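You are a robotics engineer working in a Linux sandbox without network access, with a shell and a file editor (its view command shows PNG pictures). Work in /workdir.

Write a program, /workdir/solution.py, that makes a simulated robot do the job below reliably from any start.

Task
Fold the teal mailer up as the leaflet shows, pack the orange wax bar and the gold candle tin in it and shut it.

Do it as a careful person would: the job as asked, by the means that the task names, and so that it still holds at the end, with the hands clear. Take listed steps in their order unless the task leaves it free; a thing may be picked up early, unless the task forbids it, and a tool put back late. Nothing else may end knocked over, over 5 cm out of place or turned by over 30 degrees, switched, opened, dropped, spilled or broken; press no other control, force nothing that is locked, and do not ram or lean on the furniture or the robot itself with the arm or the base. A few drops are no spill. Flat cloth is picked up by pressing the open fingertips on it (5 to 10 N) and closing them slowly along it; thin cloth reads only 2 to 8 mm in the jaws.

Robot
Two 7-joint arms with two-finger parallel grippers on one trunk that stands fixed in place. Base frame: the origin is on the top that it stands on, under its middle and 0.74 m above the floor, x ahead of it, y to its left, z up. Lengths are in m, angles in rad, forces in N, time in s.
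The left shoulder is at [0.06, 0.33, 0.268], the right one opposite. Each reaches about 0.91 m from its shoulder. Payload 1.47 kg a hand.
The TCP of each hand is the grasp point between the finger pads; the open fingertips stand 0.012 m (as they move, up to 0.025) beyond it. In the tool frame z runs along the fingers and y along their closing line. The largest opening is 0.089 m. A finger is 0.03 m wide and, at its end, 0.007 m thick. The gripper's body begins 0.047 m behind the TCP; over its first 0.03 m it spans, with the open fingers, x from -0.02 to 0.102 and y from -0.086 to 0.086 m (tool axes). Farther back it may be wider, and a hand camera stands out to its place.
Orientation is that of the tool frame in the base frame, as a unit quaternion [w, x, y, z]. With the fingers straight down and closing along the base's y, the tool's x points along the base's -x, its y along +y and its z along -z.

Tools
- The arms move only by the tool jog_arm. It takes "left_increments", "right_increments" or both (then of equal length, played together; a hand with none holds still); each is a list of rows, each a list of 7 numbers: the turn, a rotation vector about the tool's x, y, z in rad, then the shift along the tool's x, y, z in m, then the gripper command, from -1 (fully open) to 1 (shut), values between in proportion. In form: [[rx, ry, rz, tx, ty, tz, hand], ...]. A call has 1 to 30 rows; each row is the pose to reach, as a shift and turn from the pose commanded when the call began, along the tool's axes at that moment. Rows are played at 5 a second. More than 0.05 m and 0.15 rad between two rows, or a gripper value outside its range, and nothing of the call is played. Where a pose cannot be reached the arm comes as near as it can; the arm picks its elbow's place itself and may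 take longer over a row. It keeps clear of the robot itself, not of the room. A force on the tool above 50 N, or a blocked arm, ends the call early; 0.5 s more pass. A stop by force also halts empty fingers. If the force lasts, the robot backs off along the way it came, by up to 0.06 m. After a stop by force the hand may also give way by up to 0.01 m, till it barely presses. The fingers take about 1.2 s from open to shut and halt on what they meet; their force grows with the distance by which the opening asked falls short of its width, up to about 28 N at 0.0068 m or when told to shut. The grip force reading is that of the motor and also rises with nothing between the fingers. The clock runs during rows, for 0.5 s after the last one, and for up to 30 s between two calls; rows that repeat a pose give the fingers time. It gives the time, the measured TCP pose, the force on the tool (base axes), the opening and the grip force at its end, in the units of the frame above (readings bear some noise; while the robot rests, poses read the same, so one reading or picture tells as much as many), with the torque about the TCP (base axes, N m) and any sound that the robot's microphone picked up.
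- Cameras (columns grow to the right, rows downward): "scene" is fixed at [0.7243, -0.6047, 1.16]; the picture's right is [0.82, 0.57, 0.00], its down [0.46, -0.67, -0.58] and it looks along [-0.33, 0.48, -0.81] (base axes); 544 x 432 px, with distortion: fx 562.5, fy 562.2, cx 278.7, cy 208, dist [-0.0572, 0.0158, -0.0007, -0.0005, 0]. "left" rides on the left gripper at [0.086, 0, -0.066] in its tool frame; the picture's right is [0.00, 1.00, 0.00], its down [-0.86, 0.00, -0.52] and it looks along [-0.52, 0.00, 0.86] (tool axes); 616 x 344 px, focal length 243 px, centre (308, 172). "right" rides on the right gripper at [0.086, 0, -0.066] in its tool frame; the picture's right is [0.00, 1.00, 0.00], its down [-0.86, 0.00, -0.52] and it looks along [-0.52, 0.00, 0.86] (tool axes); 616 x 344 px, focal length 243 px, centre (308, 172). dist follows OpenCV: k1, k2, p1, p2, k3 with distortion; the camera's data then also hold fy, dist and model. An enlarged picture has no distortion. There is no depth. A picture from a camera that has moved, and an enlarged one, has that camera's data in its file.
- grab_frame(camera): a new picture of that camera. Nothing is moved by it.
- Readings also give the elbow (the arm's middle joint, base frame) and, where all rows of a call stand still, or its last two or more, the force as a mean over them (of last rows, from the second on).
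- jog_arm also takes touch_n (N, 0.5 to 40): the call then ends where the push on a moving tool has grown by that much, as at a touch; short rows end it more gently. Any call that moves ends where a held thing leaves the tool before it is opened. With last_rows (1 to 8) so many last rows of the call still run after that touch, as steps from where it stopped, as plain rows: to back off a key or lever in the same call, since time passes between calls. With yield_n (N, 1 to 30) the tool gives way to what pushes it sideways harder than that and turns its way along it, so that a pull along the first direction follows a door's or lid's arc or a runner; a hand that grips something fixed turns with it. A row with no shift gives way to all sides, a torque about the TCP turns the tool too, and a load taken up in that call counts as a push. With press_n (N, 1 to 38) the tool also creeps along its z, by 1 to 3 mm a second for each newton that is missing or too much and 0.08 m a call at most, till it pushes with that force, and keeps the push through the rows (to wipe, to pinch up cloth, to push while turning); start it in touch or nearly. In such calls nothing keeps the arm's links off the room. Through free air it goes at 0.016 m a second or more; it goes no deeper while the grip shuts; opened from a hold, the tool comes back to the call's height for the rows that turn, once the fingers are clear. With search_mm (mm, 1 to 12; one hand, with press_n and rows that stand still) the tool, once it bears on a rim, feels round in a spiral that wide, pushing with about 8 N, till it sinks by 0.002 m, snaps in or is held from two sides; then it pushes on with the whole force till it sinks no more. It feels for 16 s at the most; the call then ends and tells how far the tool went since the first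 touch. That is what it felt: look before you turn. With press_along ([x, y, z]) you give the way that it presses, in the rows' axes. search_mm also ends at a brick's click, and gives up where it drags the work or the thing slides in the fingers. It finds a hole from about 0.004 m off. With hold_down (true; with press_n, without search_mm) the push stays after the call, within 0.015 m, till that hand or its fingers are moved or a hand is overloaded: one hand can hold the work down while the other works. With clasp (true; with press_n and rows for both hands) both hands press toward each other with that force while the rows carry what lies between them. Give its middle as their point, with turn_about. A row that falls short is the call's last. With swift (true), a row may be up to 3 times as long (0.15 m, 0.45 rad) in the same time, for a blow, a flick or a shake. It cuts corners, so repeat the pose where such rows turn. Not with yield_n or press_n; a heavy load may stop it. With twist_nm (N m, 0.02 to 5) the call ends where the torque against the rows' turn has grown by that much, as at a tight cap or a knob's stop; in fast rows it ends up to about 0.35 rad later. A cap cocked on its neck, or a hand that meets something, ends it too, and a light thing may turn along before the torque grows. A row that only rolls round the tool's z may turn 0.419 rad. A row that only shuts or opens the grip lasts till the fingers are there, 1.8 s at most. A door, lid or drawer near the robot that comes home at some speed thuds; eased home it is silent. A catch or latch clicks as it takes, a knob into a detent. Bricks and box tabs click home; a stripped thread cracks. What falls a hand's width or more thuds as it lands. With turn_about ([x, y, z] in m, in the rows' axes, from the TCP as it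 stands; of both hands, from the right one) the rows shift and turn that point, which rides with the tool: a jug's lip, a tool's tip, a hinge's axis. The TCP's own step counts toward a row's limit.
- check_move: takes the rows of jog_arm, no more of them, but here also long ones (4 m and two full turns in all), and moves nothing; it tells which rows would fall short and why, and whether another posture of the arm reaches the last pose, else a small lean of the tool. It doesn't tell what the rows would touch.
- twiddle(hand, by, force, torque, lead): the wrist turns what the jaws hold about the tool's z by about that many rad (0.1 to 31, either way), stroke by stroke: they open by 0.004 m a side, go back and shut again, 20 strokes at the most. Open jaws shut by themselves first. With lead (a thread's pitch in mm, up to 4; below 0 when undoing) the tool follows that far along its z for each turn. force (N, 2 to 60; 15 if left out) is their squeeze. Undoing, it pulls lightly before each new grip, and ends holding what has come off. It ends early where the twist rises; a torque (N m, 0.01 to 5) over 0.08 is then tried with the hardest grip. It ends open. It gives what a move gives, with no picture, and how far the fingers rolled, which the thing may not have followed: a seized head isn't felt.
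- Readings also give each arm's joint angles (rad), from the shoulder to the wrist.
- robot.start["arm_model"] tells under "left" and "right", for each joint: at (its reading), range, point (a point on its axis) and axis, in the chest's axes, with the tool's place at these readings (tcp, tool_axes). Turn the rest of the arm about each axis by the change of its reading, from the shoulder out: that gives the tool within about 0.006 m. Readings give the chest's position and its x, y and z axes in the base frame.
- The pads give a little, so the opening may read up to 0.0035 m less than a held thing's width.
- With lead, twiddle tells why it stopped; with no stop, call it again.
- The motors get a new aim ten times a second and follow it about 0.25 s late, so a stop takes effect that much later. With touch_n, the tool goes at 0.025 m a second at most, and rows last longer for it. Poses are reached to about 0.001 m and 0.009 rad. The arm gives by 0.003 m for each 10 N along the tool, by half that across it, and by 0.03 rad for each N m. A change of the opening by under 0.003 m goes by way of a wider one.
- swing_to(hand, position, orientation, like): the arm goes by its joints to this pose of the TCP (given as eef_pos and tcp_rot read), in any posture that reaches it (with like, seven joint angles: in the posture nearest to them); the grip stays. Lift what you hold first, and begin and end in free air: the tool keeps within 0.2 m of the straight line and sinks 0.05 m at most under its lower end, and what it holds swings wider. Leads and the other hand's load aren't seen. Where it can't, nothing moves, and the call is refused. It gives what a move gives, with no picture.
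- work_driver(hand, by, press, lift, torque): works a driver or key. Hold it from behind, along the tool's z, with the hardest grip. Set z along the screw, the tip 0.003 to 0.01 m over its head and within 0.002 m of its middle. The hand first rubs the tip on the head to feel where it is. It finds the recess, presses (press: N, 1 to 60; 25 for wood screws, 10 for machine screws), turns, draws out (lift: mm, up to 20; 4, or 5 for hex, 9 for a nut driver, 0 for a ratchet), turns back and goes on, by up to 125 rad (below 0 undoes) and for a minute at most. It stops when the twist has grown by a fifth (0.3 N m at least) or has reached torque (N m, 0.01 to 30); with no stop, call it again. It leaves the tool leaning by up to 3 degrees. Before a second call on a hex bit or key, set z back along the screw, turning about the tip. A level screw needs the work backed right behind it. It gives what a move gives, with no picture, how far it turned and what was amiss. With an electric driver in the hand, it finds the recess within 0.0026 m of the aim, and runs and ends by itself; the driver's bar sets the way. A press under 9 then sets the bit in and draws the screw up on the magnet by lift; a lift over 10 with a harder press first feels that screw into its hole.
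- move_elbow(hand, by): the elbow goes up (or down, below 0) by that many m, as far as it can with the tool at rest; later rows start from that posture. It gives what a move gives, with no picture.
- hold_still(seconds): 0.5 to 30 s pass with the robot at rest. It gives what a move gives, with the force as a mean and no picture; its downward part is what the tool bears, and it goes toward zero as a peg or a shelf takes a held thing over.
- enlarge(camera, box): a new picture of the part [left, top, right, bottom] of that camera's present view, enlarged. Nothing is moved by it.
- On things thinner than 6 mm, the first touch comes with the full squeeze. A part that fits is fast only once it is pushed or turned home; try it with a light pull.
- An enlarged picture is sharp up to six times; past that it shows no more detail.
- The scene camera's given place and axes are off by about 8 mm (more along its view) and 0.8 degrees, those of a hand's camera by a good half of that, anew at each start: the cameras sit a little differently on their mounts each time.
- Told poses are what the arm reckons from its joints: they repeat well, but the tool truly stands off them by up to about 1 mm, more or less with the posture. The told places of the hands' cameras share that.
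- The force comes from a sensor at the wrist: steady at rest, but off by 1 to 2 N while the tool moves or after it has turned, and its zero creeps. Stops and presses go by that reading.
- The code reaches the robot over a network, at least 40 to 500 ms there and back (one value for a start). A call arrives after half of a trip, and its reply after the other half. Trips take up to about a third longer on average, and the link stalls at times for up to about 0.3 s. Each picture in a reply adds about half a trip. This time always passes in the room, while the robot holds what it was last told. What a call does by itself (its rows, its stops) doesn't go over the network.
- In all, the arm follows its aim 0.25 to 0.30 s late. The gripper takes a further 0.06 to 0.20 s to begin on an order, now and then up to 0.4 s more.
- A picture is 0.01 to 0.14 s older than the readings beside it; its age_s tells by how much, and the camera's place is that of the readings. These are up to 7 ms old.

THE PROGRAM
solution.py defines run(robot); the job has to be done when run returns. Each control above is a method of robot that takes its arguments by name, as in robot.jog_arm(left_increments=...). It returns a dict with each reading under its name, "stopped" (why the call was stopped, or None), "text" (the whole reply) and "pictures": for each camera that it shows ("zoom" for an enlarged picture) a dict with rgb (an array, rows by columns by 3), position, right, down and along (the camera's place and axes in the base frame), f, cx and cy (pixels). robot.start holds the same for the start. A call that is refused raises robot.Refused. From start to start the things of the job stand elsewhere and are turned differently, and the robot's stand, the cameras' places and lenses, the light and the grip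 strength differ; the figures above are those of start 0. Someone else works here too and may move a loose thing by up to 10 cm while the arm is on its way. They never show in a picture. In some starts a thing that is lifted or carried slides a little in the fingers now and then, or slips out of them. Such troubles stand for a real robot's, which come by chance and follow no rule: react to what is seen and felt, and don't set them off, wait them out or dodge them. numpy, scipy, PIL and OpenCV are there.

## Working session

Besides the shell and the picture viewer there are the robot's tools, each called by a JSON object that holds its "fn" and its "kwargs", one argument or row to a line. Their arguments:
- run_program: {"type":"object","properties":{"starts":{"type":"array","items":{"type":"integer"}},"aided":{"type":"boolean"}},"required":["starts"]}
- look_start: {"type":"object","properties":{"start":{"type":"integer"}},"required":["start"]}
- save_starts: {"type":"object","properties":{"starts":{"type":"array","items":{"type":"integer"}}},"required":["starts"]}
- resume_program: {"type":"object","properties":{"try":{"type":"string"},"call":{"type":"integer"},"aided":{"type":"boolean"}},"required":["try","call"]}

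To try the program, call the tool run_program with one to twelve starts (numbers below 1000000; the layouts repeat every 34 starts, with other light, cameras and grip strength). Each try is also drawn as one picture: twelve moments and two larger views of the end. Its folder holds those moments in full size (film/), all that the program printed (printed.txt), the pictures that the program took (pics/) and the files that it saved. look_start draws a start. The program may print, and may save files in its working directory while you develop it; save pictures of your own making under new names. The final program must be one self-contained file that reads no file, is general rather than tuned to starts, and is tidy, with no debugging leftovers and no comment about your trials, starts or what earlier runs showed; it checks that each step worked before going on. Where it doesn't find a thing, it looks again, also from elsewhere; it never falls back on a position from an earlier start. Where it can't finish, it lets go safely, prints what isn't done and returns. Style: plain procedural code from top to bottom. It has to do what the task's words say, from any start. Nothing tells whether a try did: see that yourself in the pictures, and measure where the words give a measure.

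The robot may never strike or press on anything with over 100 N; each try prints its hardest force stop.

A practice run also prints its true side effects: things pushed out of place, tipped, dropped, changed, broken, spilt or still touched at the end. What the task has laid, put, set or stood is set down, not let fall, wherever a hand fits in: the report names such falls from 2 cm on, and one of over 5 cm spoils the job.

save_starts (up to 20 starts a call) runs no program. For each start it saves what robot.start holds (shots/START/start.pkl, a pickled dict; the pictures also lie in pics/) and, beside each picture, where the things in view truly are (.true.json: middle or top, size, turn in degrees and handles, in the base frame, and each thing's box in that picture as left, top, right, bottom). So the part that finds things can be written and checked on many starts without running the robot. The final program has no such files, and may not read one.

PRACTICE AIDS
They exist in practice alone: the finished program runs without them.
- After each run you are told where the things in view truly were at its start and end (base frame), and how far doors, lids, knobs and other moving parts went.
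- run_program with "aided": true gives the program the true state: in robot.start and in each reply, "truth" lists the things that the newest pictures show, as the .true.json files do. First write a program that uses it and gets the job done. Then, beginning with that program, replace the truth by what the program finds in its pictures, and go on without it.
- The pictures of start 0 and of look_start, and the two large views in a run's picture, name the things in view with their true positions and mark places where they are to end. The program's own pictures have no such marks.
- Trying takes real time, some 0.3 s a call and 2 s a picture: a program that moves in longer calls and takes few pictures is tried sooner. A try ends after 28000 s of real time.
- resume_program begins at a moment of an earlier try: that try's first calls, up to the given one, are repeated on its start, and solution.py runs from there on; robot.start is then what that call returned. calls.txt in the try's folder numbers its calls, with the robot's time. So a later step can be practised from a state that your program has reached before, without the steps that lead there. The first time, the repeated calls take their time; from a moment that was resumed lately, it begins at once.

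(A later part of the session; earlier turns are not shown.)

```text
truly, parts that move: teal mailer left front ear turns from 90 (shut) to 0 (open) degrees: -0 at the start, -17.3 to 149.5 on the way, 89.5 at the end; teal mailer front wall turns from 90 (shut) to 0 (open) degrees: 0 at the start, 0 to 142.8 on the way, 89.1 at the end; teal mailer left outer wall turns from 90 (shut) to 0 (open) degrees: 0 at the start, 0 to 90.4 on the way, 89.6 at the end; teal mailer left wall top turns from 90 (shut) to 0 (open) degrees: 0 at the start, 0 to 98.6 on the way, 92.6 at the end; teal mailer left inner wall turns from 90 (shut) to 0 (open) degrees: 0 at the start, 0 to 108.9 on the way, 86.7 at the end; teal mailer right front ear turns from 90 (shut) to 0 (open) degrees: -0 at the start, -17.3 to 148.9 on the way, 89.5 at the end; teal mailer left back ear turns from 90 (shut) to 0 (open) degrees: 0 at the start, -27.8 to 143.5 on the way, 89.5 at the end; teal mailer right inner wall turns from 90 (shut) to 0 (open) degrees: 0 at the start, 0 to 109 on the way, 86.9 at the end
The mailer is folded, packed and shut.

start 253: the program ran to its end; ended at 527 s after 313 calls; force stops 0; side effects: none; picture: runs/080_start253/film.png
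truly, at the start (base frame, m): teal mailer middle [0.287, -0.12, 0.002], turned 108.0 degrees; orange wax bar middle [0.076, 0.148, 0.009], turned -159.0 degrees; teal mailer inside top [0.283, -0.121, 0.003], turned 108.0 degrees; gold candle tin middle [0.297, 0.297, 0.01], turned 71.0 degrees; teal mailer front wall middle [0.371, -0.093, 0.002], turned to 0.0 degrees (shut 90.0, open 0.0); teal mailer left front ear middle [0.406, -0.208, 0.002], turned to -0.0 degrees (shut 90.0, open 0.0); teal mailer left outer wall middle [0.327, -0.244, 0.002], turned to 0.0 degrees (shut 90.0, open 0.0); teal mailer left wall top middle [0.337, -0.277, 0.002], turned to 0.0 degrees (shut 90.0, open 0.0); teal mailer right front ear middle [0.333, 0.02, 0.002], turned to -0.0 degrees (shut 90.0, open 0.0); teal mailer left inner wall middle [0.348, -0.31, 0.002], turned to 0.0 degrees (shut 90.0, open 0.0); teal mailer right outer wall middle [0.248, 0.004, 0.002], turned to -0.0 degrees (shut 90.0, open 0.0); teal mailer back wall middle [0.203, -0.147, 0.002], turned to -0.0 degrees (shut 90.0, open 0.0); teal mailer left back ear middle [0.241, -0.261, 0.002], turned to 0.0 degrees (shut 90.0, open 0.0); teal mailer right wall top middle [0.237, 0.037, 0.002], turned to 0.0 degrees (shut 90.0, open 0.0); teal mailer right inner wall middle [0.227, 0.07, 0.002], turned to 0.0 degrees (shut 90.0, open 0.0); teal mailer right back ear middle [0.168, -0.032, 0.002], turned to 0.0 degrees (shut 90.0, open 0.0)
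truly, at the end (base frame, m): teal mailer right wall top middle [0.351, 0.056, 0.064], turned to 92.3 degrees (shut 90.0, open 0.0); teal mailer left wall top middle [0.346, -0.134, 0.064], turned to 92.3 degrees (shut 90.0, open 0.0); teal mailer right outer wall middle [0.351, 0.059, 0.033], turned to 89.6 degrees (shut 90.0, open 0.0); teal mailer right lid wing middle [0.35, 0.047, 0.039], turned to 92.0 degrees (shut 90.0, open 0.0); teal mailer left outer wall middle [0.346, -0.138, 0.033], turned to 89.6 degrees (shut 90.0, open 0.0); teal mailer right inner wall middle [0.351, 0.052, 0.033], turned to 87.0 degrees (shut 90.0, open 0.0); teal mailer left lid wing middle [0.345, -0.126, 0.039], turned to 89.0 degrees (shut 90.0, open 0.0); teal mailer left inner wall middle [0.346, -0.13, 0.033], turned to 87.1 degrees (shut 90.0, open 0.0); teal mailer lid middle [0.348, -0.039, 0.062], turned to 91.2 degrees (shut 90.0, open 0.0); teal mailer front wall middle [0.405, -0.041, 0.033], turned to 89.1 degrees (shut 90.0, open 0.0); teal mailer back wall middle [0.292, -0.038, 0.033], turned to 91.2 degrees (shut 90.0, open 0.0); thumb nut middle [0.293, -0.515, 0.008], turned -90.0 degrees; vent pipe middle [0.208, -0.522, 0.039], turned -90.0 degrees; pipe rack middle [0.208, -0.55, 0.01], turned 90.0 degrees; vent pipe middle [0.208, -0.578, 0.039], turned -90.0 degrees
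truly, parts that move: teal mailer front wall turns from 90 (shut) to 0 (open) degrees: 0 at the start, 0 to 142.5 on the way, 89.1 at the end; teal mailer left front ear turns from 90 (shut) to 0 (open) degrees: -0 at the start, -16.7 to 149.4 on the way, 89.5 at the end; teal mailer left outer wall turns from 90 (shut) to 0 (open) degrees: 0 at the start, 0 to 90.4 on the way, 89.6 at the end; teal mailer left wall top turns from 90 (shut) to 0 (open) degrees: 0 at the start, 0 to 99.1 on the way, 92.3 at the end; teal mailer right front ear turns from 90 (shut) to 0 (open) degrees: -0 at the start, -16.7 to 150 on the way, 89.5 at the end; teal mailer left inner wall turns from 90 (shut) to 0 (open) degrees: 0 at the start, 0 to 108.5 on the way, 87.1 at the end; teal mailer right outer wall turns from 90 (shut) to 0 (open) degrees: -0 at the start, -0.1 to 90.4 on the way, 89.6 at the end; teal mailer back wall turns from 90 (shut) to 0 (open) degrees: -0 at the start, -1.4 to 149.1 on the way, 91.2 at the end
The mailer is folded, packed and shut.

start 254: the program ran to its end; ended at 642 s after 333 calls; force stops 0; side effects: none; picture: runs/080_start254/film.png
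truly, at the start (base frame, m): teal mailer middle [0.179, -0.06, 0.002], turned 65.0 degrees; orange wax bar middle [0.237, 0.28, 0.009], turned -28.0 degrees; teal mailer inside top [0.175, -0.059, 0.003], turned 65.0 degrees; gold candle tin middle [0.297, 0.18, 0.01], turned 146.0 degrees; teal mailer right front ear middle [0.308, 0.012, 0.002], turned to -0.0 degrees (shut 90.0, open 0.0); teal mailer front wall middle [0.259, -0.097, 0.002], turned to 0.0 degrees (shut 90.0, open 0.0); teal mailer right inner wall middle [0.263, 0.12, 0.002], turned to 0.0 degrees (shut 90.0, open 0.0); teal mailer right outer wall middle [0.234, 0.057, 0.002], turned to -0.0 degrees (shut 90.0, open 0.0); teal mailer left front ear middle [0.207, -0.206, 0.002], turned to -0.0 degrees (shut 90.0, open 0.0); teal mailer right wall top middle [0.249, 0.089, 0.002], turned to 0.0 degrees (shut 90.0, open 0.0); teal mailer left outer wall middle [0.124, -0.178, 0.002], turned to 0.0 degrees (shut 90.0, open 0.0); teal mailer right back ear middle [0.151, 0.085, 0.002], turned to 0.0 degrees (shut 90.0, open 0.0); teal mailer back wall middle [0.099, -0.023, 0.002], turned to -0.0 degrees (shut 90.0, open 0.0); teal mailer left wall top middle [0.109, -0.21, 0.002], turned to 0.0 degrees (shut 90.0, open 0.0)
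truly, at the end (base frame, m): teal mailer right wall top middle [0.292, 0.059, 0.065], turned to 89.7 degrees (shut 90.0, open 0.0); teal mailer left wall top middle [0.291, -0.131, 0.064], turned to 91.4 degrees (shut 90.0, open 0.0); teal mailer right outer wall middle [0.292, 0.062, 0.033], turned to 89.6 degrees (shut 90.0, open 0.0); teal mailer right lid wing middle [0.291, 0.051, 0.039], turned to 90.4 degrees (shut 90.0, open 0.0); teal mailer left outer wall middle [0.291, -0.135, 0.033], turned to 89.6 degrees (shut 90.0, open 0.0); teal mailer right inner wall middle [0.292, 0.055, 0.034], turned to 89.7 degrees (shut 90.0, open 0.0); teal mailer left lid wing middle [0.291, -0.124, 0.039], turned to 89.1 degrees (shut 90.0, open 0.0); teal mailer left inner wall middle [0.291, -0.128, 0.033], turned to 87.9 degrees (shut 90.0, open 0.0); teal mailer lid middle [0.291, -0.036, 0.062], turned to 91.2 degrees (shut 90.0, open 0.0); teal mailer front wall middle [0.349, -0.036, 0.033], turned to 89.1 degrees (shut 90.0, open 0.0); teal mailer back wall middle [0.236, -0.036, 0.033], turned to 91.2 degrees (shut 90.0, open 0.0); thumb nut middle [0.243, -0.465, 0.008], turned -90.0 degrees; vent pipe middle [0.158, -0.472, 0.039], turned -90.0 degrees; pipe rack middle [0.158, -0.5, 0.01], turned 90.0 degrees; vent pipe middle [0.158, -0.528, 0.039], turned -90.0 degrees
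truly, parts that move: teal mailer right front ear turns from 90 (shut) to 0 (open) degrees: -0 at the start, -27.9 to 150.8 on the way, 89.5 at the end; teal mailer front wall turns from 90 (shut) to 0 (open) degrees: 0 at the start, 0 to 146.9 on the way, 89.1 at the end; teal mailer right inner wall turns from 90 (shut) to 0 (open) degrees: 0 at the start, 0 to 109.6 on the way, 89.7 at the end; teal mailer right outer wall turns from 90 (shut) to 0 (open) degrees: -0 at the start, -0 to 90.5 on the way, 89.6 at the end; teal mailer left front ear turns from 90 (shut) to 0 (open) degrees: -0 at the start, -27.9 to 147.5 on the way, 89.5 at the end; teal mailer right wall top turns from 90 (shut) to 0 (open) degrees: 0 at the start, 0 to 91.9 on the way, 89.7 at the end; teal mailer left outer wall turns from 90 (shut) to 0 (open) degrees: 0 at the start, 0 to 90 on the way, 89.6 at the end; teal mailer right back ear turns from 90 (shut) to 0 (open) degrees: 0 at the start, -25.8 to 159.2 on the way, 89.5 at the end
The mailer is folded, packed and shut.

start 255: the program ran to its end; ended at 583 s after 300 calls; force stops 0; side effects: none; picture: runs/080_start255/film.png
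truly, at the start (base frame, m): teal mailer middle [0.291, -0.129, 0.002], turned 93.0 degrees; orange wax bar middle [0.157, 0.147, 0.009], turned -35.0 degrees; teal mailer inside top [0.287, -0.129, 0.003], turned 93.0 degrees; gold candle tin middle [0.177, 0.261, 0.01], turned 143.0 degrees; teal mailer front wall middle [0.379, -0.125, 0.002], turned to 0.0 degrees (shut 90.0, open 0.0); teal mailer left front ear middle [0.383, -0.245, 0.002], turned to -0.0 degrees (shut 90.0, open 0.0); teal mailer left outer wall middle [0.297, -0.259, 0.002], turned to 0.0 degrees (shut 90.0, open 0.0); teal mailer left wall top middle [0.299, -0.294, 0.002], turned to 0.0 degrees (shut 90.0, open 0.0); teal mailer right front ear middle [0.372, -0.005, 0.002], turned to -0.0 degrees (shut 90.0, open 0.0); teal mailer left inner wall middle [0.3, -0.328, 0.002], turned to 0.0 degrees (shut 90.0, open 0.0); teal mailer right inner wall middle [0.282, 0.07, 0.002], turned to 0.0 degrees (shut 90.0, open 0.0); teal mailer left back ear middle [0.21, -0.253, 0.002], turned to 0.0 degrees (shut 90.0, open 0.0); teal mailer back wall middle [0.203, -0.133, 0.002], turned to -0.0 degrees (shut 90.0, open 0.0); teal mailer right outer wall middle [0.285, 0.001, 0.002], turned to -0.0 degrees (shut 90.0, open 0.0); teal mailer right wall top middle [0.284, 0.036, 0.002], turned to 0.0 degrees (shut 90.0, open 0.0); teal mailer right back ear middle [0.199, -0.013, 0.002], turned to 0.0 degrees (shut 90.0, open 0.0)
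truly, at the end (base frame, m): teal mailer right wall top middle [0.353, 0.058, 0.064], turned to 92.5 degrees (shut 90.0, open 0.0); teal mailer left wall top middle [0.35, -0.132, 0.064], turned to 92.4 degrees (shut 90.0, open 0.0); teal mailer right outer wall middle [0.353, 0.062, 0.033], turned to 89.6 degrees (shut 90.0, open 0.0); teal mailer right lid wing middle [0.352, 0.049, 0.039], turned to 92.3 degrees (shut 90.0, open 0.0); teal mailer left outer wall middle [0.35, -0.135, 0.033], turned to 89.6 degrees (shut 90.0, open 0.0); teal mailer right inner wall middle [0.353, 0.055, 0.033], turned to 86.8 degrees (shut 90.0, open 0.0); teal mailer left lid wing middle [0.35, -0.124, 0.039], turned to 89.4 degrees (shut 90.0, open 0.0); teal mailer left inner wall middle [0.35, -0.128, 0.033], turned to 86.9 degrees (shut 90.0, open 0.0); teal mailer lid middle [0.351, -0.037, 0.062], turned to 91.2 degrees (shut 90.0, open 0.0); teal mailer front wall middle [0.409, -0.038, 0.033], turned to 89.1 degrees (shut 90.0, open 0.0); teal mailer back wall middle [0.296, -0.036, 0.033], turned to 91.2 degrees (shut 90.0, open 0.0); thumb nut middle [0.293, -0.515, 0.008], turned -90.0 degrees; vent pipe middle [0.208, -0.522, 0.039], turned -90.0 degrees; pipe rack middle [0.208, -0.55, 0.01], turned 90.0 degrees; vent pipe middle [0.208, -0.578, 0.039], turned -90.0 degrees
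truly, parts that move: teal mailer front wall turns from 90 (shut) to 0 (open) degrees: 0 at the start, 0 to 140.8 on the way, 89.1 at the end; teal mailer left front ear turns from 90 (shut) to 0 (open) degrees: -0 at the start, -12.3 to 151.5 on the way, 89.5 at the end; teal mailer left outer wall turns from 90 (shut) to 0 (open) degrees: 0 at the start, 0 to 90.4 on the way, 89.6 at the end; teal mailer left wall top turns from 90 (shut) to 0 (open) degrees: 0 at the start, 0 to 99.1 on the way, 92.4 at the end; teal mailer right front ear turns from 90 (shut) to 0 (open) degrees: -0 at the start, -12.3 to 150.4 on the way, 89.5 at the end; teal mailer left inner wall turns from 90 (shut) to 0 (open) degrees: 0 at the start, 0 to 109.1 on the way, 86.9 at the end; teal mailer right inner wall turns from 90 (shut) to 0 (open) degrees: 0 at the start, 0 to 109.3 on the way, 86.8 at the end; teal mailer left back ear turns from 90 (shut) to 0 (open) degrees: 0 at the start, -34.7 to 142.9 on the way, 89.5 at the end
The mailer is folded, packed and shut.

start 256: the program ran to its end; ended at 79 s after 54 calls; force stops 0; side effects: none; picture: runs/080_start256/film.png
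truly, at the start (base frame, m): teal mailer middle [0.134, 0.065, 0.002], turned -101.0 degrees; orange wax bar middle [0.194, -0.212, 0.009], turned -125.0 degrees; teal mailer inside top [0.138, 0.064, 0.003], turned -101.0 degrees; gold candle tin middle [0.185, -0.38, 0.01], turned -60.0 degrees; leaflet middle [0.523, -0.025, 0.133], turned -89.0 degrees; teal mailer tuck flap middle [0.386, 0.015, 0.002], turned to -0.0 degrees (shut 90.0, open 0.0); teal mailer lid middle [0.305, 0.031, 0.002], turned to -0.0 degrees (shut 90.0, open 0.0); teal mailer left lid wing middle [0.327, 0.139, 0.002], turned to 0.0 degrees (shut 90.0, open 0.0); teal mailer right lid wing middle [0.284, -0.077, 0.002], turned to 0.0 degrees (shut 90.0, open 0.0); teal mailer back wall middle [0.221, 0.048, 0.002], turned to -0.0 degrees (shut 90.0, open 0.0); teal mailer left back ear middle [0.243, 0.166, 0.002], turned to 0.0 degrees (shut 90.0, open 0.0); teal mailer right back ear middle [0.196, -0.069, 0.002], turned to 0.0 degrees (shut 90.0, open 0.0)
truly, at the end (base frame, m): teal mailer middle [0.134, 0.065, 0.002], turned -101.0 degrees; orange wax bar middle [0.194, -0.212, 0.009], turned -125.0 degrees; teal mailer inside top [0.138, 0.064, 0.003], turned -101.0 degrees; gold candle tin middle [0.185, -0.38, 0.01], turned -60.0 degrees; teal mailer lid middle [0.305, 0.031, 0.002], turned to -0.0 degrees (shut 90.0, open 0.0); teal mailer back wall middle [0.221, 0.048, 0.002], turned to -0.0 degrees (shut 90.0, open 0.0); teal mailer left lid wing middle [0.327, 0.139, 0.002], turned to 0.0 degrees (shut 90.0, open 0.0); teal mailer left back ear middle [0.243, 0.166, 0.002], turned to 0.0 degrees (shut 90.0, open 0.0); teal mailer tuck flap middle [0.386, 0.015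, 0.002], turned to -0.0 degrees (shut 90.0, open 0.0); leaflet middle [0.523, -0.025, 0.133], turned -89.0 degrees; teal mailer right lid wing middle [0.284, -0.077, 0.002], turned to 0.0 degrees (shut 90.0, open 0.0); teal mailer left outer wall middle [0.16, 0.193, 0.002], turned to 0.0 degrees (shut 90.0, open 0.0); teal mailer right back ear middle [0.196, -0.069, 0.002], turned to 0.0 degrees (shut 90.0, open 0.0); teal mailer left wall top middle [0.166, 0.227, 0.002], turned to 0.0 degrees (shut 90.0, open 0.0); teal mailer right inner wall middle [0.095, -0.13, 0.002], turned to 0.0 degrees (shut 90.0, open 0.0); teal mailer left inner wall middle [0.173, 0.261, 0.002], turned to 0.0 degrees (shut 90.0, open 0.0)
truly, parts that move: teal mailer tuck flap turns from 90 (shut) to 0 (open) degrees: -0 at the start, -0 to -0 on the way, -0 at the end; teal mailer lid turns from 90 (shut) to 0 (open) degrees: -0 at the start, -0 to -0 on the way, -0 at the end; teal mailer left lid wing turns from 90 (shut) to 0 (open) degrees: 0 at the start, 0 to 0 on the way, 0 at the end; teal mailer right lid wing turns from 90 (shut) to 0 (open) degrees: 0 at the start, 0 to 0 on the way, 0 at the end; teal mailer back wall turns from 90 (shut) to 0 (open) degrees: -0 at the start, -0 to -0 on the way, -0 at the end; teal mailer left back ear turns from 90 (shut) to 0 (open) degrees: 0 at the start, 0 to 0 on the way, 0 at the end; teal mailer right back ear turns from 90 (shut) to 0 (open) degrees: 0 at the start, 0 to 0 on the way, 0 at the end; teal mailer right inner wall turns from 90 (shut) to 0 (open) degrees: 0 at the start, 0 to 0 on the way, 0 at the end
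Trouble in finding the mailer: no flat mailer is seen with its front wall toward a free table edge ahead
Trouble in finding the mailer: no flat mailer is seen with its front wall toward a free table edge ahead
Trouble in finding the mailer: no flat mailer is seen with its front wall toward a free table edge ahead
Not done: finding the mailer; raising the front wall; raising the back wall; folding in the ears on the right; folding in the ears on the left; rolling and locking the side wall on the left; rolling and locking the side wall on the right; packing the wax bar and the candle tin; folding the lid's wing on the left; folding the lid's wing on the right; folding the tuck flap; shutting the lid

start 257: the program ran to its end; ended at 534 s after 313 calls; force stops 0; side effects: none; picture: runs/080_start257/film.png
truly, at the start (base frame, m): teal mailer middle [0.12, -0.143, 0.002], turned 86.0 degrees; orange wax bar middle [0.078, 0.135, 0.009], turned -4.0 degrees; teal mailer inside top [0.116, -0.142, 0.003], turned 86.0 degrees; gold candle tin middle [0.173, 0.179, 0.01], turned -96.0 degrees; teal mailer left front ear middle [0.197, -0.269, 0.002], turned to -0.0 degrees (shut 90.0, open 0.0); teal mailer right front ear middle [0.215, -0.03, 0.002], turned to -0.0 degrees (shut 90.0, open 0.0); teal mailer front wall middle [0.207, -0.15, 0.002], turned to 0.0 degrees (shut 90.0, open 0.0); teal mailer right inner wall middle [0.135, 0.056, 0.002], turned to 0.0 degrees (shut 90.0, open 0.0); teal mailer right wall top middle [0.133, 0.022, 0.002], turned to 0.0 degrees (shut 90.0, open 0.0); teal mailer left outer wall middle [0.109, -0.272, 0.002], turned to 0.0 degrees (shut 90.0, open 0.0); teal mailer left wall top middle [0.107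, -0.307, 0.002], turned to 0.0 degrees (shut 90.0, open 0.0); teal mailer right outer wall middle [0.13, -0.013, 0.002], turned to -0.0 degrees (shut 90.0, open 0.0); teal mailer left inner wall middle [0.104, -0.341, 0.002], turned to 0.0 degrees (shut 90.0, open 0.0); thumb nut middle [0.193, -0.515, 0.008], turned -90.0 degrees
truly, at the end (base frame, m): teal mailer right wall top middle [0.245, 0.058, 0.064], turned to 92.6 degrees (shut 90.0, open 0.0); teal mailer left wall top middle [0.242, -0.132, 0.064], turned to 93.0 degrees (shut 90.0, open 0.0); teal mailer right outer wall middle [0.245, 0.062, 0.033], turned to 89.6 degrees (shut 90.0, open 0.0); teal mailer left outer wall middle [0.242, -0.135, 0.033], turned to 89.6 degrees (shut 90.0, open 0.0); teal mailer right lid wing middle [0.244, 0.05, 0.039], turned to 89.3 degrees (shut 90.0, open 0.0); teal mailer left lid wing middle [0.241, -0.124, 0.039], turned to 89.7 degrees (shut 90.0, open 0.0); teal mailer right inner wall middle [0.245, 0.054, 0.033], turned to 86.8 degrees (shut 90.0, open 0.0); teal mailer left inner wall middle [0.242, -0.128, 0.033], turned to 86.4 degrees (shut 90.0, open 0.0); teal mailer lid middle [0.243, -0.037, 0.062], turned to 91.2 degrees (shut 90.0, open 0.0); teal mailer front wall middle [0.301, -0.038, 0.033], turned to 89.1 degrees (shut 90.0, open 0.0); teal mailer back wall middle [0.188, -0.036, 0.033], turned to 91.2 degrees (shut 90.0, open 0.0); thumb nut middle [0.193, -0.515, 0.008], turned -90.0 degrees; vent pipe middle [0.108, -0.522, 0.039], turned -90.0 degrees; pipe rack middle [0.108, -0.55, 0.01], turned 90.0 degrees
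truly, parts that move: teal mailer left front ear turns from 90 (shut) to 0 (open) degrees: -0 at the start, -11.5 to 150.3 on the way, 89.5 at the end; teal mailer right front ear turns from 90 (shut) to 0 (open) degrees: -0 at the start, -11.5 to 149.2 on the way, 89.5 at the end; teal mailer front wall turns from 90 (shut) to 0 (open) degrees: 0 at the start, 0 to 140.5 on the way, 89.1 at the end; teal mailer right inner wall turns from 90 (shut) to 0 (open) degrees: 0 at the start, 0 to 109 on the way, 86.8 at the end; teal mailer right wall top turns from 90 (shut) to 0 (open) degrees: 0 at the start, 0 to 97.3 on the way, 92.6 at the end; teal mailer left outer wall turns from 90 (shut) to 0 (open) degrees: 0 at the start, 0 to 90.4 on the way, 89.6 at the end; teal mailer left wall top turns from 90 (shut) to 0 (open) degrees: 0 at the start, 0 to 98 on the way, 93 at the end; teal mailer right outer wall turns from 90 (shut) to 0 (open) degrees: -0 at the start, -0.1 to 90.4 on the way, 89.6 at the end
The mailer is folded, packed and shut.

start 258: the program ran to its end; ended at 602 s after 325 calls; force stops 0; side effects: none; picture: runs/080_start258/film.png
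truly, at the start (base frame, m): teal mailer middle [0.211, -0.128, 0.002], turned 100.0 degrees; orange wax bar middle [0.185, 0.208, 0.009], turned -46.0 degrees; teal mailer inside top [0.207, -0.129, 0.003], turned 100.0 degrees; gold candle tin middle [0.331, 0.281, 0.01], turned 90.0 degrees; teal mailer front wall middle [0.297, -0.113, 0.002], turned to 0.0 degrees (shut 90.0, open 0.0); teal mailer left front ear middle [0.317, -0.231, 0.002], turned to -0.0 degrees (shut 90.0, open 0.0); teal mailer right front ear middle [0.275, 0.005, 0.002], turned to -0.0 degrees (shut 90.0, open 0.0); teal mailer left outer wall middle [0.233, -0.256, 0.002], turned to 0.0 degrees (shut 90.0, open 0.0); teal mailer right outer wall middle [0.188, 0.0, 0.002], turned to -0.0 degrees (shut 90.0, open 0.0); teal mailer left wall top middle [0.24, -0.29, 0.002], turned to 0.0 degrees (shut 90.0, open 0.0); teal mailer right wall top middle [0.182, 0.035, 0.002], turned to 0.0 degrees (shut 90.0, open 0.0); teal mailer left inner wall middle [0.245, -0.324, 0.002], turned to 0.0 degrees (shut 90.0, open 0.0); teal mailer back wall middle [0.124, -0.143, 0.002], turned to -0.0 degrees (shut 90.0, open 0.0); teal mailer right inner wall middle [0.176, 0.068, 0.002], turned to 0.0 degrees (shut 90.0, open 0.0); teal mailer left back ear middle [0.146, -0.261, 0.002], turned to 0.0 degrees (shut 90.0, open 0.0); teal mailer right back ear middle [0.105, -0.025, 0.002], turned to 0.0 degrees (shut 90.0, open 0.0)
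truly, at the end (base frame, m): teal mailer right wall top middle [0.35, 0.057, 0.064], turned to 92.6 degrees (shut 90.0, open 0.0); teal mailer left wall top middle [0.344, -0.133, 0.064], turned to 92.6 degrees (shut 90.0, open 0.0); teal mailer right outer wall middle [0.35, 0.061, 0.033], turned to 89.6 degrees (shut 90.0, open 0.0); teal mailer right lid wing middle [0.349, 0.049, 0.039], turned to 90.7 degrees (shut 90.0, open 0.0); teal mailer left outer wall middle [0.344, -0.136, 0.033], turned to 89.6 degrees (shut 90.0, open 0.0); teal mailer right inner wall middle [0.35, 0.054, 0.033], turned to 86.8 degrees (shut 90.0, open 0.0); teal mailer left lid wing middle [0.344, -0.125, 0.039], turned to 89.3 degrees (shut 90.0, open 0.0); teal mailer left inner wall middle [0.344, -0.129, 0.033], turned to 86.8 degrees (shut 90.0, open 0.0); teal mailer lid middle [0.347, -0.038, 0.062], turned to 91.2 degrees (shut 90.0, open 0.0); teal mailer front wall middle [0.404, -0.039, 0.033], turned to 89.1 degrees (shut 90.0, open 0.0); teal mailer back wall middle [0.291, -0.036, 0.033], turned to 91.2 degrees (shut 90.0, open 0.0); thumb nut middle [0.293, -0.515, 0.008], turned -90.0 degrees; vent pipe middle [0.208, -0.522, 0.039], turned -90.0 degrees; pipe rack middle [0.208, -0.55, 0.01], turned 90.0 degrees; vent pipe middle [0.208, -0.578, 0.039], turned -90.0 degrees
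truly, parts that move: teal mailer front wall turns from 90 (shut) to 0 (open) degrees: 0 at the start, 0 to 140.4 on the way, 89.1 at the end; teal mailer left front ear turns from 90 (shut) to 0 (open) degrees: -0 at the start, -11.4 to 147.9 on the way, 89.5 at the end; teal mailer right front ear turns from 90 (shut) to 0 (open) degrees: -0 at the start, -11.4 to 149.4 on the way, 89.5 at the end; teal mailer left outer wall turns from 90 (shut) to 0 (open) degrees: 0 at the start, 0 to 90.4 on the way, 89.6 at the end; teal mailer right outer wall turns from 90 (shut) to 0 (open) degrees: -0 at the start, -0.1 to 90.5 on the way, 89.6 at the end; teal mailer left wall top turns from 90 (shut) to 0 (open) degrees: 0 at the start, 0 to 97.2 on the way, 92.6 at the end; teal mailer right wall top turns from 90 (shut) to 0 (open) degrees: 0 at the start, 0 to 95.6 on the way, 92.6 at the end; teal mailer left inner wall turns from 90 (shut) to 0 (open) degrees: 0 at the start, 0 to 109.4 on the way, 86.8 at the end
The mailer is folded, packed and shut.

start 259: the program ran to its end; ended at 547 s after 324 calls; force stops 0; side effects: none; picture: runs/080_start259/film.png
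truly, at the start (base frame, m): teal mailer middle [0.205, -0.096, 0.002], turned 82.0 degrees; orange wax bar middle [0.3, 0.2, 0.009], turned -83.0 degrees; teal mailer inside top [0.201, -0.096, 0.003], turned 82.0 degrees; gold candle tin middle [0.097, 0.196, 0.01], turned -45.0 degrees; teal mailer front wall middle [0.292, -0.108, 0.002], turned to 0.0 degrees (shut 90.0, open 0.0); teal mailer right front ear middle [0.307, 0.011, 0.002], turned to -0.0 degrees (shut 90.0, open 0.0); teal mailer left front ear middle [0.275, -0.227, 0.002], turned to -0.0 degrees (shut 90.0, open 0.0); teal mailer right inner wall middle [0.232, 0.101, 0.002], turned to 0.0 degrees (shut 90.0, open 0.0); teal mailer right wall top middle [0.228, 0.067, 0.002], turned to 0.0 degrees (shut 90.0, open 0.0); teal mailer right outer wall middle [0.223, 0.032, 0.002], turned to -0.0 degrees (shut 90.0, open 0.0); teal mailer left outer wall middle [0.187, -0.225, 0.002], turned to 0.0 degrees (shut 90.0, open 0.0); teal mailer left wall top middle [0.183, -0.26, 0.002], turned to 0.0 degrees (shut 90.0, open 0.0); teal mailer left inner wall middle [0.178, -0.294, 0.002], turned to 0.0 degrees (shut 90.0, open 0.0); teal mailer back wall middle [0.118, -0.084, 0.002], turned to -0.0 degrees (shut 90.0, open 0.0); teal mailer right back ear middle [0.136, 0.034, 0.002], turned to 0.0 degrees (shut 90.0, open 0.0); teal mailer left back ear middle [0.103, -0.203, 0.002], turned to 0.0 degrees (shut 90.0, open 0.0)
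truly, at the end (base frame, m): teal mailer right wall top middle [0.303, 0.06, 0.064], turned to 92.5 degrees (shut 90.0, open 0.0); teal mailer left wall top middle [0.299, -0.131, 0.064], turned to 92.5 degrees (shut 90.0, open 0.0); teal mailer right outer wall middle [0.303, 0.063, 0.033], turned to 89.6 degrees (shut 90.0, open 0.0); teal mailer right lid wing middle [0.302, 0.052, 0.039], turned to 89.0 degrees (shut 90.0, open 0.0); teal mailer left outer wall middle [0.298, -0.134, 0.033], turned to 89.6 degrees (shut 90.0, open 0.0); teal mailer left lid wing middle [0.298, -0.123, 0.039], turned to 89.0 degrees (shut 90.0, open 0.0); teal mailer right inner wall middle [0.303, 0.056, 0.033], turned to 86.8 degrees (shut 90.0, open 0.0); teal mailer left inner wall middle [0.299, -0.127, 0.033], turned to 86.9 degrees (shut 90.0, open 0.0); teal mailer lid middle [0.3, -0.036, 0.062], turned to 91.2 degrees (shut 90.0, open 0.0); teal mailer front wall middle [0.358, -0.037, 0.033], turned to 89.1 degrees (shut 90.0, open 0.0); teal mailer back wall middle [0.245, -0.034, 0.033], turned to 91.2 degrees (shut 90.0, open 0.0); thumb nut middle [0.243, -0.465, 0.008], turned -90.0 degrees; vent pipe middle [0.158, -0.472, 0.039], turned -90.0 degrees; pipe rack middle [0.158, -0.5, 0.01], turned 90.0 degrees; vent pipe middle [0.158, -0.528, 0.039], turned -90.0 degrees
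truly, parts that move: teal mailer front wall turns from 90 (shut) to 0 (open) degrees: 0 at the start, 0 to 140.6 on the way, 89.1 at the end; teal mailer right front ear turns from 90 (shut) to 0 (open) degrees: -0 at the start, -11.8 to 151.6 on the way, 89.5 at the end; teal mailer left front ear turns from 90 (shut) to 0 (open) degrees: -0 at the start, -11.8 to 151.2 on the way, 89.5 at the end; teal mailer right inner wall turns from 90 (shut) to 0 (open) degrees: 0 at the start, 0 to 109.1 on the way, 86.8 at the end; teal mailer right wall top turns from 90 (shut) to 0 (open) degrees: 0 at the start, 0 to 97.8 on the way, 92.5 at the end; teal mailer right outer wall turns from 90 (shut) to 0 (open) degrees: -0 at the start, -0.1 to 90.4 on the way, 89.6 at the end; teal mailer left outer wall turns from 90 (shut) to 0 (open) degrees: 0 at the start, 0 to 90.4 on the way, 89.6 at the end; teal mailer left wall top turns from 90 (shut) to 0 (open) degrees: 0 at the start, 0 to 97.6 on the way, 92.5 at the end
The mailer is folded, packed and shut.

start 260: the program ran to its end; ended at 584 s after 336 calls; force stops 0; side effects: none; picture: runs/080_start260/film.png
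truly, at the start (base frame, m): teal mailer middle [0.209, -0.142, 0.002], turned 77.0 degrees; orange wax bar middle [0.145, 0.141, 0.009], turned -72.0 degrees; teal mailer inside top [0.205, -0.141, 0.003], turned 77.0 degrees; gold candle tin middle [0.324, 0.323, 0.01], turned -133.0 degrees; teal mailer front wall middle [0.295, -0.161, 0.002], turned to 0.0 degrees (shut 90.0, open 0.0); teal mailer right front ear middle [0.32, -0.044, 0.002], turned to -0.0 degrees (shut 90.0, open 0.0); teal mailer left front ear middle [0.267, -0.278, 0.002], turned to -0.0 degrees (shut 90.0, open 0.0); teal mailer right outer wall middle [0.238, -0.015, 0.002], turned to -0.0 degrees (shut 90.0, open 0.0); teal mailer right wall top middle [0.245, 0.019, 0.002], turned to 0.0 degrees (shut 90.0, open 0.0); teal mailer right inner wall middle [0.253, 0.052, 0.002], turned to 0.0 degrees (shut 90.0, open 0.0); teal mailer left outer wall middle [0.181, -0.269, 0.002], turned to 0.0 degrees (shut 90.0, open 0.0); teal mailer back wall middle [0.123, -0.123, 0.002], turned to -0.0 degrees (shut 90.0, open 0.0); teal mailer right back ear middle [0.151, -0.006, 0.002], turned to 0.0 degrees (shut 90.0, open 0.0); teal mailer left wall top middle [0.173, -0.303, 0.002], turned to 0.0 degrees (shut 90.0, open 0.0); teal mailer left inner wall middle [0.166, -0.336, 0.002], turned to 0.0 degrees (shut 90.0, open 0.0); teal mailer left back ear middle [0.098, -0.24, 0.002], turned to 0.0 degrees (shut 90.0, open 0.0)
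truly, at the end (base frame, m): teal mailer left wall top middle [0.346, -0.135, 0.064], turned to 92.9 degrees (shut 90.0, open 0.0); teal mailer right wall top middle [0.347, 0.056, 0.064], turned to 92.4 degrees (shut 90.0, open 0.0); teal mailer left outer wall middle [0.346, -0.138, 0.033], turned to 89.6 degrees (shut 90.0, open 0.0); teal mailer left lid wing middle [0.345, -0.127, 0.039], turned to 89.2 degrees (shut 90.0, open 0.0); teal mailer right outer wall middle [0.347, 0.059, 0.033], turned to 89.6 degrees (shut 90.0, open 0.0); teal mailer left inner wall middle [0.346, -0.131, 0.033], turned to 86.4 degrees (shut 90.0, open 0.0); teal mailer right lid wing middle [0.346, 0.047, 0.039], turned to 90.5 degrees (shut 90.0, open 0.0); teal mailer right inner wall middle [0.347, 0.052, 0.033], turned to 87.0 degrees (shut 90.0, open 0.0); teal mailer lid middle [0.346, -0.039, 0.062], turned to 91.2 degrees (shut 90.0, open 0.0); teal mailer front wall middle [0.403, -0.04, 0.033], turned to 89.1 degrees (shut 90.0, open 0.0); teal mailer back wall middle [0.291, -0.039, 0.033], turned to 91.2 degrees (shut 90.0, open 0.0); thumb nut middle [0.293, -0.515, 0.008], turned -90.0 degrees; vent pipe middle [0.208, -0.522, 0.039], turned -90.0 degrees; pipe rack middle [0.208, -0.55, 0.01], turned 90.0 degrees; vent pipe middle [0.208, -0.578, 0.039], turned -90.0 degrees
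truly, parts that move: teal mailer front wall turns from 90 (shut) to 0 (open) degrees: 0 at the start, 0 to 143.2 on the way, 89.1 at the end; teal mailer right front ear turns from 90 (shut) to 0 (open) degrees: -0 at the start, -18.4 to 149 on the way, 89.5 at the end; teal mailer left front ear turns from 90 (shut) to 0 (open) degrees: -0 at the start, -18.4 to 150.6 on the way, 89.5 at the end; teal mailer right outer wall turns from 90 (shut) to 0 (open) degrees: -0 at the start, -0.1 to 90.4 on the way, 89.6 at the end; teal mailer right wall top turns from 90 (shut) to 0 (open) degrees: 0 at the start, 0 to 98.2 on the way, 92.4 at the end; teal mailer right inner wall turns from 90 (shut) to 0 (open) degrees: 0 at the start, 0 to 109.4 on the way, 87 at the end; teal mailer left outer wall turns from 90 (shut) to 0 (open) degrees: 0 at the start, 0 to 90.4 on the way, 89.6 at the end; teal mailer back wall turns from 90 (shut) to 0 (open) degrees: -0 at the start, -1.3 to 148.8 on the way, 91.2 at the end
The mailer is folded, packed and shut.

start 261: the program ran to its end; ended at 1007 s after 475 calls; force stops 0; side effects: none; picture: runs/080_start261/film.png
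truly, at the start (base frame, m): teal mailer middle [0.233, -0.142, 0.002], turned 118.0 degrees; orange wax bar middle [0.233, 0.194, 0.009], turned -3.0 degrees; teal mailer inside top [0.23, -0.144, 0.003], turned 118.0 degrees; gold candle tin middle [0.283, 0.277, 0.01], turned 53.0 degrees; teal mailer left front ear middle [0.366, -0.208, 0.002], turned to -0.0 degrees (shut 90.0, open 0.0); teal mailer left outer wall middle [0.294, -0.257, 0.002], turned to 0.0 degrees (shut 90.0, open 0.0); teal mailer left wall top middle [0.31, -0.288, 0.002], turned to 0.0 degrees (shut 90.0, open 0.0); teal mailer front wall middle [0.311, -0.101, 0.002], turned to 0.0 degrees (shut 90.0, open 0.0); teal mailer left inner wall middle [0.326, -0.319, 0.002], turned to 0.0 degrees (shut 90.0, open 0.0); teal mailer left back ear middle [0.212, -0.289, 0.002], turned to 0.0 degrees (shut 90.0, open 0.0); teal mailer right front ear middle [0.254, 0.004, 0.002], turned to -0.0 degrees (shut 90.0, open 0.0); teal mailer back wall middle [0.155, -0.183, 0.002], turned to -0.0 degrees (shut 90.0, open 0.0); teal mailer right outer wall middle [0.173, -0.027, 0.002], turned to -0.0 degrees (shut 90.0, open 0.0); teal mailer left lid wing middle [0.13, -0.321, 0.002], turned to 0.0 degrees (shut 90.0, open 0.0); teal mailer right inner wall middle [0.14, 0.034, 0.002], turned to 0.0 degrees (shut 90.0, open 0.0); teal mailer right wall top middle [0.156, 0.004, 0.002], turned to 0.0 degrees (shut 90.0, open 0.0)
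truly, at the end (base frame, m): teal mailer middle [0.336, -0.153, 0.002], turned 90.0 degrees; orange wax bar middle [0.319, 0.213, 0.009], turned -2.0 degrees; teal mailer inside top [0.332, -0.153, 0.003], turned 90.0 degrees; gold candle tin middle [0.283, 0.277, 0.01], turned 53.0 degrees; teal mailer tuck flap middle [0.274, -0.153, 0.202], turned to 1.3 degrees (shut 90.0, open 0.0); teal mailer left lid wing middle [0.274, -0.263, 0.12], turned to 0.0 degrees (shut 90.0, open 0.0); teal mailer left wall top middle [0.336, -0.248, 0.064], turned to 92.4 degrees (shut 90.0, open 0.0); teal mailer lid middle [0.274, -0.153, 0.119], turned to 3.8 degrees (shut 90.0, open 0.0)
truly, parts that move: teal mailer left front ear turns from 90 (shut) to 0 (open) degrees: -0 at the start, -14.3 to 147.9 on the way, 89.5 at the end; teal mailer left outer wall turns from 90 (shut) to 0 (open) degrees: 0 at the start, 0 to 90.4 on the way, 89.6 at the end; teal mailer left wall top turns from 90 (shut) to 0 (open) degrees: 0 at the start, 0 to 98.3 on the way, 92.4 at the end; teal mailer front wall turns from 90 (shut) to 0 (open) degrees: 0 at the start, 0 to 141.8 on the way, 89.9 at the end; teal mailer left inner wall turns from 90 (shut) to 0 (open) degrees: 0 at the start, 0 to 107.8 on the way, 87 at the end; teal mailer left back ear turns from 90 (shut) to 0 (open) degrees: 0 at the start, -28.6 to 137.6 on the way, 89.5 at the end; teal mailer right front ear turns from 90 (shut) to 0 (open) degrees: -0 at the start, -14.3 to 150.9 on the way, 89.5 at the end; teal mailer back wall turns from 90 (shut) to 0 (open) degrees: -0 at the start, -1.1 to 148.4 on the way, 85.8 at the end
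Trouble in packing the wax bar and the candle tin: the wax bar could not be brought into the mailer
Trouble in packing the wax bar and the candle tin: the wax bar could not be brought into the mailer
Trouble in packing the wax bar and the candle tin: the wax bar could not be brought into the mailer
Not done: packing the wax bar and the candle tin; folding the lid's wing on the left; folding the lid's wing on the right; folding the tuck flap; shutting the lid
```

```bash
cd /workdir && sed -n 205,275p runs/080_start261/calls.txt | cut -c1-150; ls runs/080_start261/pics | grep png | awk -F_ '$1>205 && $1<275' | tr '\n' ' '; grep -n "def see_good" -A48 prog/b_vision.py; grep -n "GOODS" -A6 prog/b_vision.py | head -24
```

```text
205 439.1 s jog_arm
206 441.3 s jog_arm
207 442.8 s swing_to
208 444.4 s jog_arm
209 444.9 s grab_frame
210 445.7 s grab_frame
211 447.8 s jog_arm
212 450.2 s jog_arm
213 453.2 s jog_arm
214 455.6 s swing_to
215 456.1 s grab_frame
216 459.9 s jog_arm
217 461.8 s swing_to
218 463.6 s jog_arm
219 465.8 s jog_arm
220 466.3 s check_move
221 468.5 s jog_arm
222 469.0 s grab_frame
223 487.2 s jog_arm
224 489.6 s swing_to
225 490.1 s grab_frame
226 492.9 s jog_arm
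227 495.1 s swing_to
228 496.8 s jog_arm
229 498.8 s jog_arm
230 499.4 s check_move
231 501.4 s jog_arm
232 501.9 s grab_frame
233 508.8 s jog_arm
234 511.0 s swing_to
235 511.5 s grab_frame
236 514.8 s jog_arm
237 517.4 s swing_to
238 519.1 s jog_arm
239 521.1 s jog_arm
240 521.6 s check_move
241 523.8 s jog_arm
242 524.3 s grab_frame
243 530.9 s jog_arm
244 533.2 s swing_to
245 533.6 s grab_frame
246 536.0 s jog_arm
247 538.6 s swing_to
248 540.4 s jog_arm
249 542.4 s jog_arm
250 542.9 s check_move
251 545.1 s jog_arm
252 545.6 s grab_frame
253 552.4 s jog_arm
254 554.6 s swing_to
255 555.2 s grab_frame
256 557.8 s jog_arm
257 560.0 s swing_to
258 561.7 s jog_arm
259 563.8 s jog_arm
260 564.2 s check_move
261 566.8 s jog_arm
262 567.3 s grab_frame
263 573.9 s jog_arm
264 576.2 s swing_to
265 576.7 s grab_frame
266 579.7 s jog_arm
267 582.4 s swing_to
268 584.7 s jog_arm
269 586.7 s jog_arm
270 587.2 s check_move
271 589.2 s jog_arm
272 589.8 s grab_frame
273 596.1 s jog_arm
274 598.4 s swing_to
275 598.9 s grab_frame
206_right.png 227_left.png 228_right.png 232_left.png 233_right.png 250_left.png 251_right.png 257_left.png 264_right.png 268_left.png 266:def see_good(view, name, foot=0, held=False):
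267-    """(x, y, heading) of a good whose underside is at about the height `foot`, or None.
268-
269-    It is known by its outline and by the share of it that is warm in colour: the tin has a pale label.
270-    """
271-    def likeness(numbers):
272-        x, y, heading, nearer, tilt = numbers
273-        corners = solid @ (turn(box_axes()[:, 0], tilt) @ turn(UP, heading)).T + middle_at(x, y, nearer)
274-        model = cv2.convexHull(to_pixels(view, camera, corners).astype(np.float32))
275-        shared = cv2.intersectConvexConvex(model, hull)[0]
276-        return shared / (cv2.contourArea(model) + cv2.contourArea(hull) - shared) - doubt
277-
278-    def middle_at(x, y, nearer):
279-        middle = np.array([x, y, foot + good["height"] / 2])
280-        return middle + nearer * unit(camera[0] - middle)
281-
282-    good, camera = GOODS[name], camera_of(view)
283-    solid = np.array([(*point, z * good["height"]) for point in good["rim"] for z in (-0.5, 0.5)])
284-    grid = np.indices(view["warmth"].shape)[::-1].reshape(2, -1).T
285-    spots = to_plane(view, grid, foot + good["height"] / 2)[:, :2].reshape(*view["warmth"].shape, 2)
286-    allowed = ((spots > [-90, -470]) & (spots < [state["edge"] + 5 + 40 * held, 470])).all(2)
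287-    allowed &= (np.linalg.norm(spots - camera[0][:2], axis=2) < 470) & ~view["hidden"]
288-    if held:
289-        allowed &= np.linalg.norm(spots - state[view["hand"]][0][:2], axis=2) < 110
290-    best, top = None, 0.75
291-    for level in (0.11, 0.19, 0.3, 0.46):
292-        mask = allowed & (view["warmth"] > level)
293-        labels = ndimage.label(cv2.dilate(mask.astype(np.uint8), np.ones((3, 3), np.uint8)))[0] * mask
294-        for label in np.flatnonzero(np.bincount(labels.ravel())[1:] > 80) + 1:
295-            patch = labels == label
296-            centre, radius = cv2.minEnclosingCircle(spots[patch].astype(np.float32))
297-            if not 20 < radius < 90 or np.percentile(view["warmth"][patch], 97) < 0.36:
298-                continue
299-            hull = cv2.convexHull(grid[patch.ravel()].astype(np.float32))
300-            coloured = patch.sum() / (cv2.contourArea(hull) + cv2.arcLength(hull, True) / 2)
301-            doubt = 0 if good["coloured"][0] < coloured < good["coloured"][1] else 0.14
302-            start = max((np.r_[centre, heading, 0, 0] for heading in range(0, 180, 20)), key=likeness)
303-            (x, y, heading, nearer, _), score = climb(likeness, start, [4, 4, 8, 6 * held, 5 * held], 4)
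304-            if score > top:
305-                best, top = np.r_[middle_at(x, y, nearer)[:2], heading], score
306-    return best
307-
308-
259:GOODS = {
260-    "wax bar": {"rim": np.array([(45, 21), (-45, 21), (-45, -21), (45, -21)]),
261-                "height": 17, "width": 42, "coloured": (0.8, 2), "slot": -35},
262-    "candle tin": {"rim": np.array([(27 * cos(a), 27 * sin(a)) for a in range(0, 360, 15)]),
263-                   "height": 20, "width": 54, "coloured": (0.15, 0.85), "slot": 32}}
264-
265-
--
282:    good, camera = GOODS[name], camera_of(view)
283-    solid = np.array([(*point, z * good["height"]) for point in good["rim"] for z in (-0.5, 0.5)])
284-    grid = np.indices(view["warmth"].shape)[::-1].reshape(2, -1).T
285-    spots = to_plane(view, grid, foot + good["height"] / 2)[:, :2].reshape(*view["warmth"].shape, 2)
286-    allowed = ((spots > [-90, -470]) & (spots < [state["edge"] + 5 + 40 * held, 470])).all(2)
287-    allowed &= (np.linalg.norm(spots - camera[0][:2], axis=2) < 470) & ~view["hidden"]
288-    if held:
```

```bash
cd /workdir && cat tools/pc.py; ls runs/080_start261/pics | grep png | tr '\n' ' '; python tools/pc.py 2 1 080_start261:215 080_start261:222 080_start261:225 080_start261:232 080_start261:235 080_start261:242
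```

```text
# pc.py cols scale run:call ...   pictures taken by these calls
import sys,glob,json,cv2,numpy as np,os
def pic(run,n):
    d=glob.glob(f'/workdir/runs/{run}')[0]
    G=[l['n'] for l in map(json.loads,open(d+'/log.jsonl')) if l['name']=='grab_frame']
    F=[f for f in sorted(glob.glob(d+'/pics/*.png')) if not os.path.basename(f).startswith('000')]
    return F[G.index(n)]
if __name__=='__main__':
    cols=int(sys.argv[1]); sc=float(sys.argv[2]); I=[]
    for a in sys.argv[3:]:
        r,n=a.split(':'); im=cv2.resize(cv2.imread(pic(r,int(n))),None,fx=sc,fy=sc,interpolation=cv2.INTER_AREA); cv2.putText(im,a,(3,14),0,0.5,(0,255,255),1); I.append(im)
    h=max(i.shape[0] for i in I); w=max(i.shape[1] for i in I); rows=(len(I)+cols-1)//cols
    O=np.zeros((rows*h,cols*w,3),np.uint8)
    for k,i in enumerate(I): O[k//cols*h:k//cols*h+i.shape[0],k%cols*w:k%cols*w+i.shape[1]]=i
    cv2.imwrite('/workdir/view/a.png',O)
000_left.png 000_right.png 000_scene.png 008_left.png 009_right.png 012_left.png 013_right.png 024_left.png 025_right.png 033_left.png 034_right.png 042_left.png 043_right.png 051_left.png 052_right.png 060_left.png 061_right.png 064_left.png 065_right.png 081_left.png 082_right.png 084_left.png 085_right.png 092_left.png 093_right.png 098_left.png 099_right.png 104_left.png 105_right.png 110_right.png 122_left.png 140_left.png 141_right.png 142_left.png 143_right.png 146_left.png 147_right.png 151_left.png 152_right.png 164_right.png 166_left.png 167_right.png 174_left.png 175_right.png 179_left.png 180_right.png 191_left.png 193_left.png 195_right.png 198_left.png 199_right.png 205_left.png 206_right.png 227_left.png 228_right.png 232_left.png 233_right.png 250_left.png 251_right.png 257_left.png 264_right.png 268_left.png 275_left.png 278_left.png 286_left.png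 289_left.png 297_left.png 300_left.png 307_left.png 311_left.png 318_left.png 321_left.png 329_left.png 341_left.png 342_right.png 345_left.png 346_right.png 350_left.png 351_right.png 357_left.png 364_left.png 368_left.png 375_left.png 378_left.png 386_left.png 389_left.png 396_left.png 399_left.png 407_left.png 410_left.png 417_left.png 420_left.png 428_left.png 440_left.png 441_right.png 443_left.png 444_right.png 449_left.png 450_right.png 456_left.png 463_left.png 466_left.png 474_left.png 477_left.png 484_left.png 487_left.png 494_left.png 498_left.png 505_left.png 508_left.png 515_left.png 518_left.png 526_left.png Traceback (most recent call last):
  File "/workdir/tools/pc.py", line 11, in <module>
    r,n=a.split(':'); im=cv2.resize(cv2.imread(pic(r,int(n))),None,fx=sc,fy=sc,interpolation=cv2.INTER_AREA); cv2.putText(im,a,(3,14),0,0.5,(0,255,255),1); I.append(im)
                                               ~~~^^^^^^^^^^
  File "/workdir/tools/pc.py", line 5, in pic
    G=[l['n'] for l in map(json.loads,open(d+'/log.jsonl')) if l['name']=='grab_frame']
                                      ~~~~^^^^^^^^^^^^^^^^
FileNotFoundError: [Errno 2] No such file or directory: '/workdir/runs/080_start261/log.jsonl'
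```

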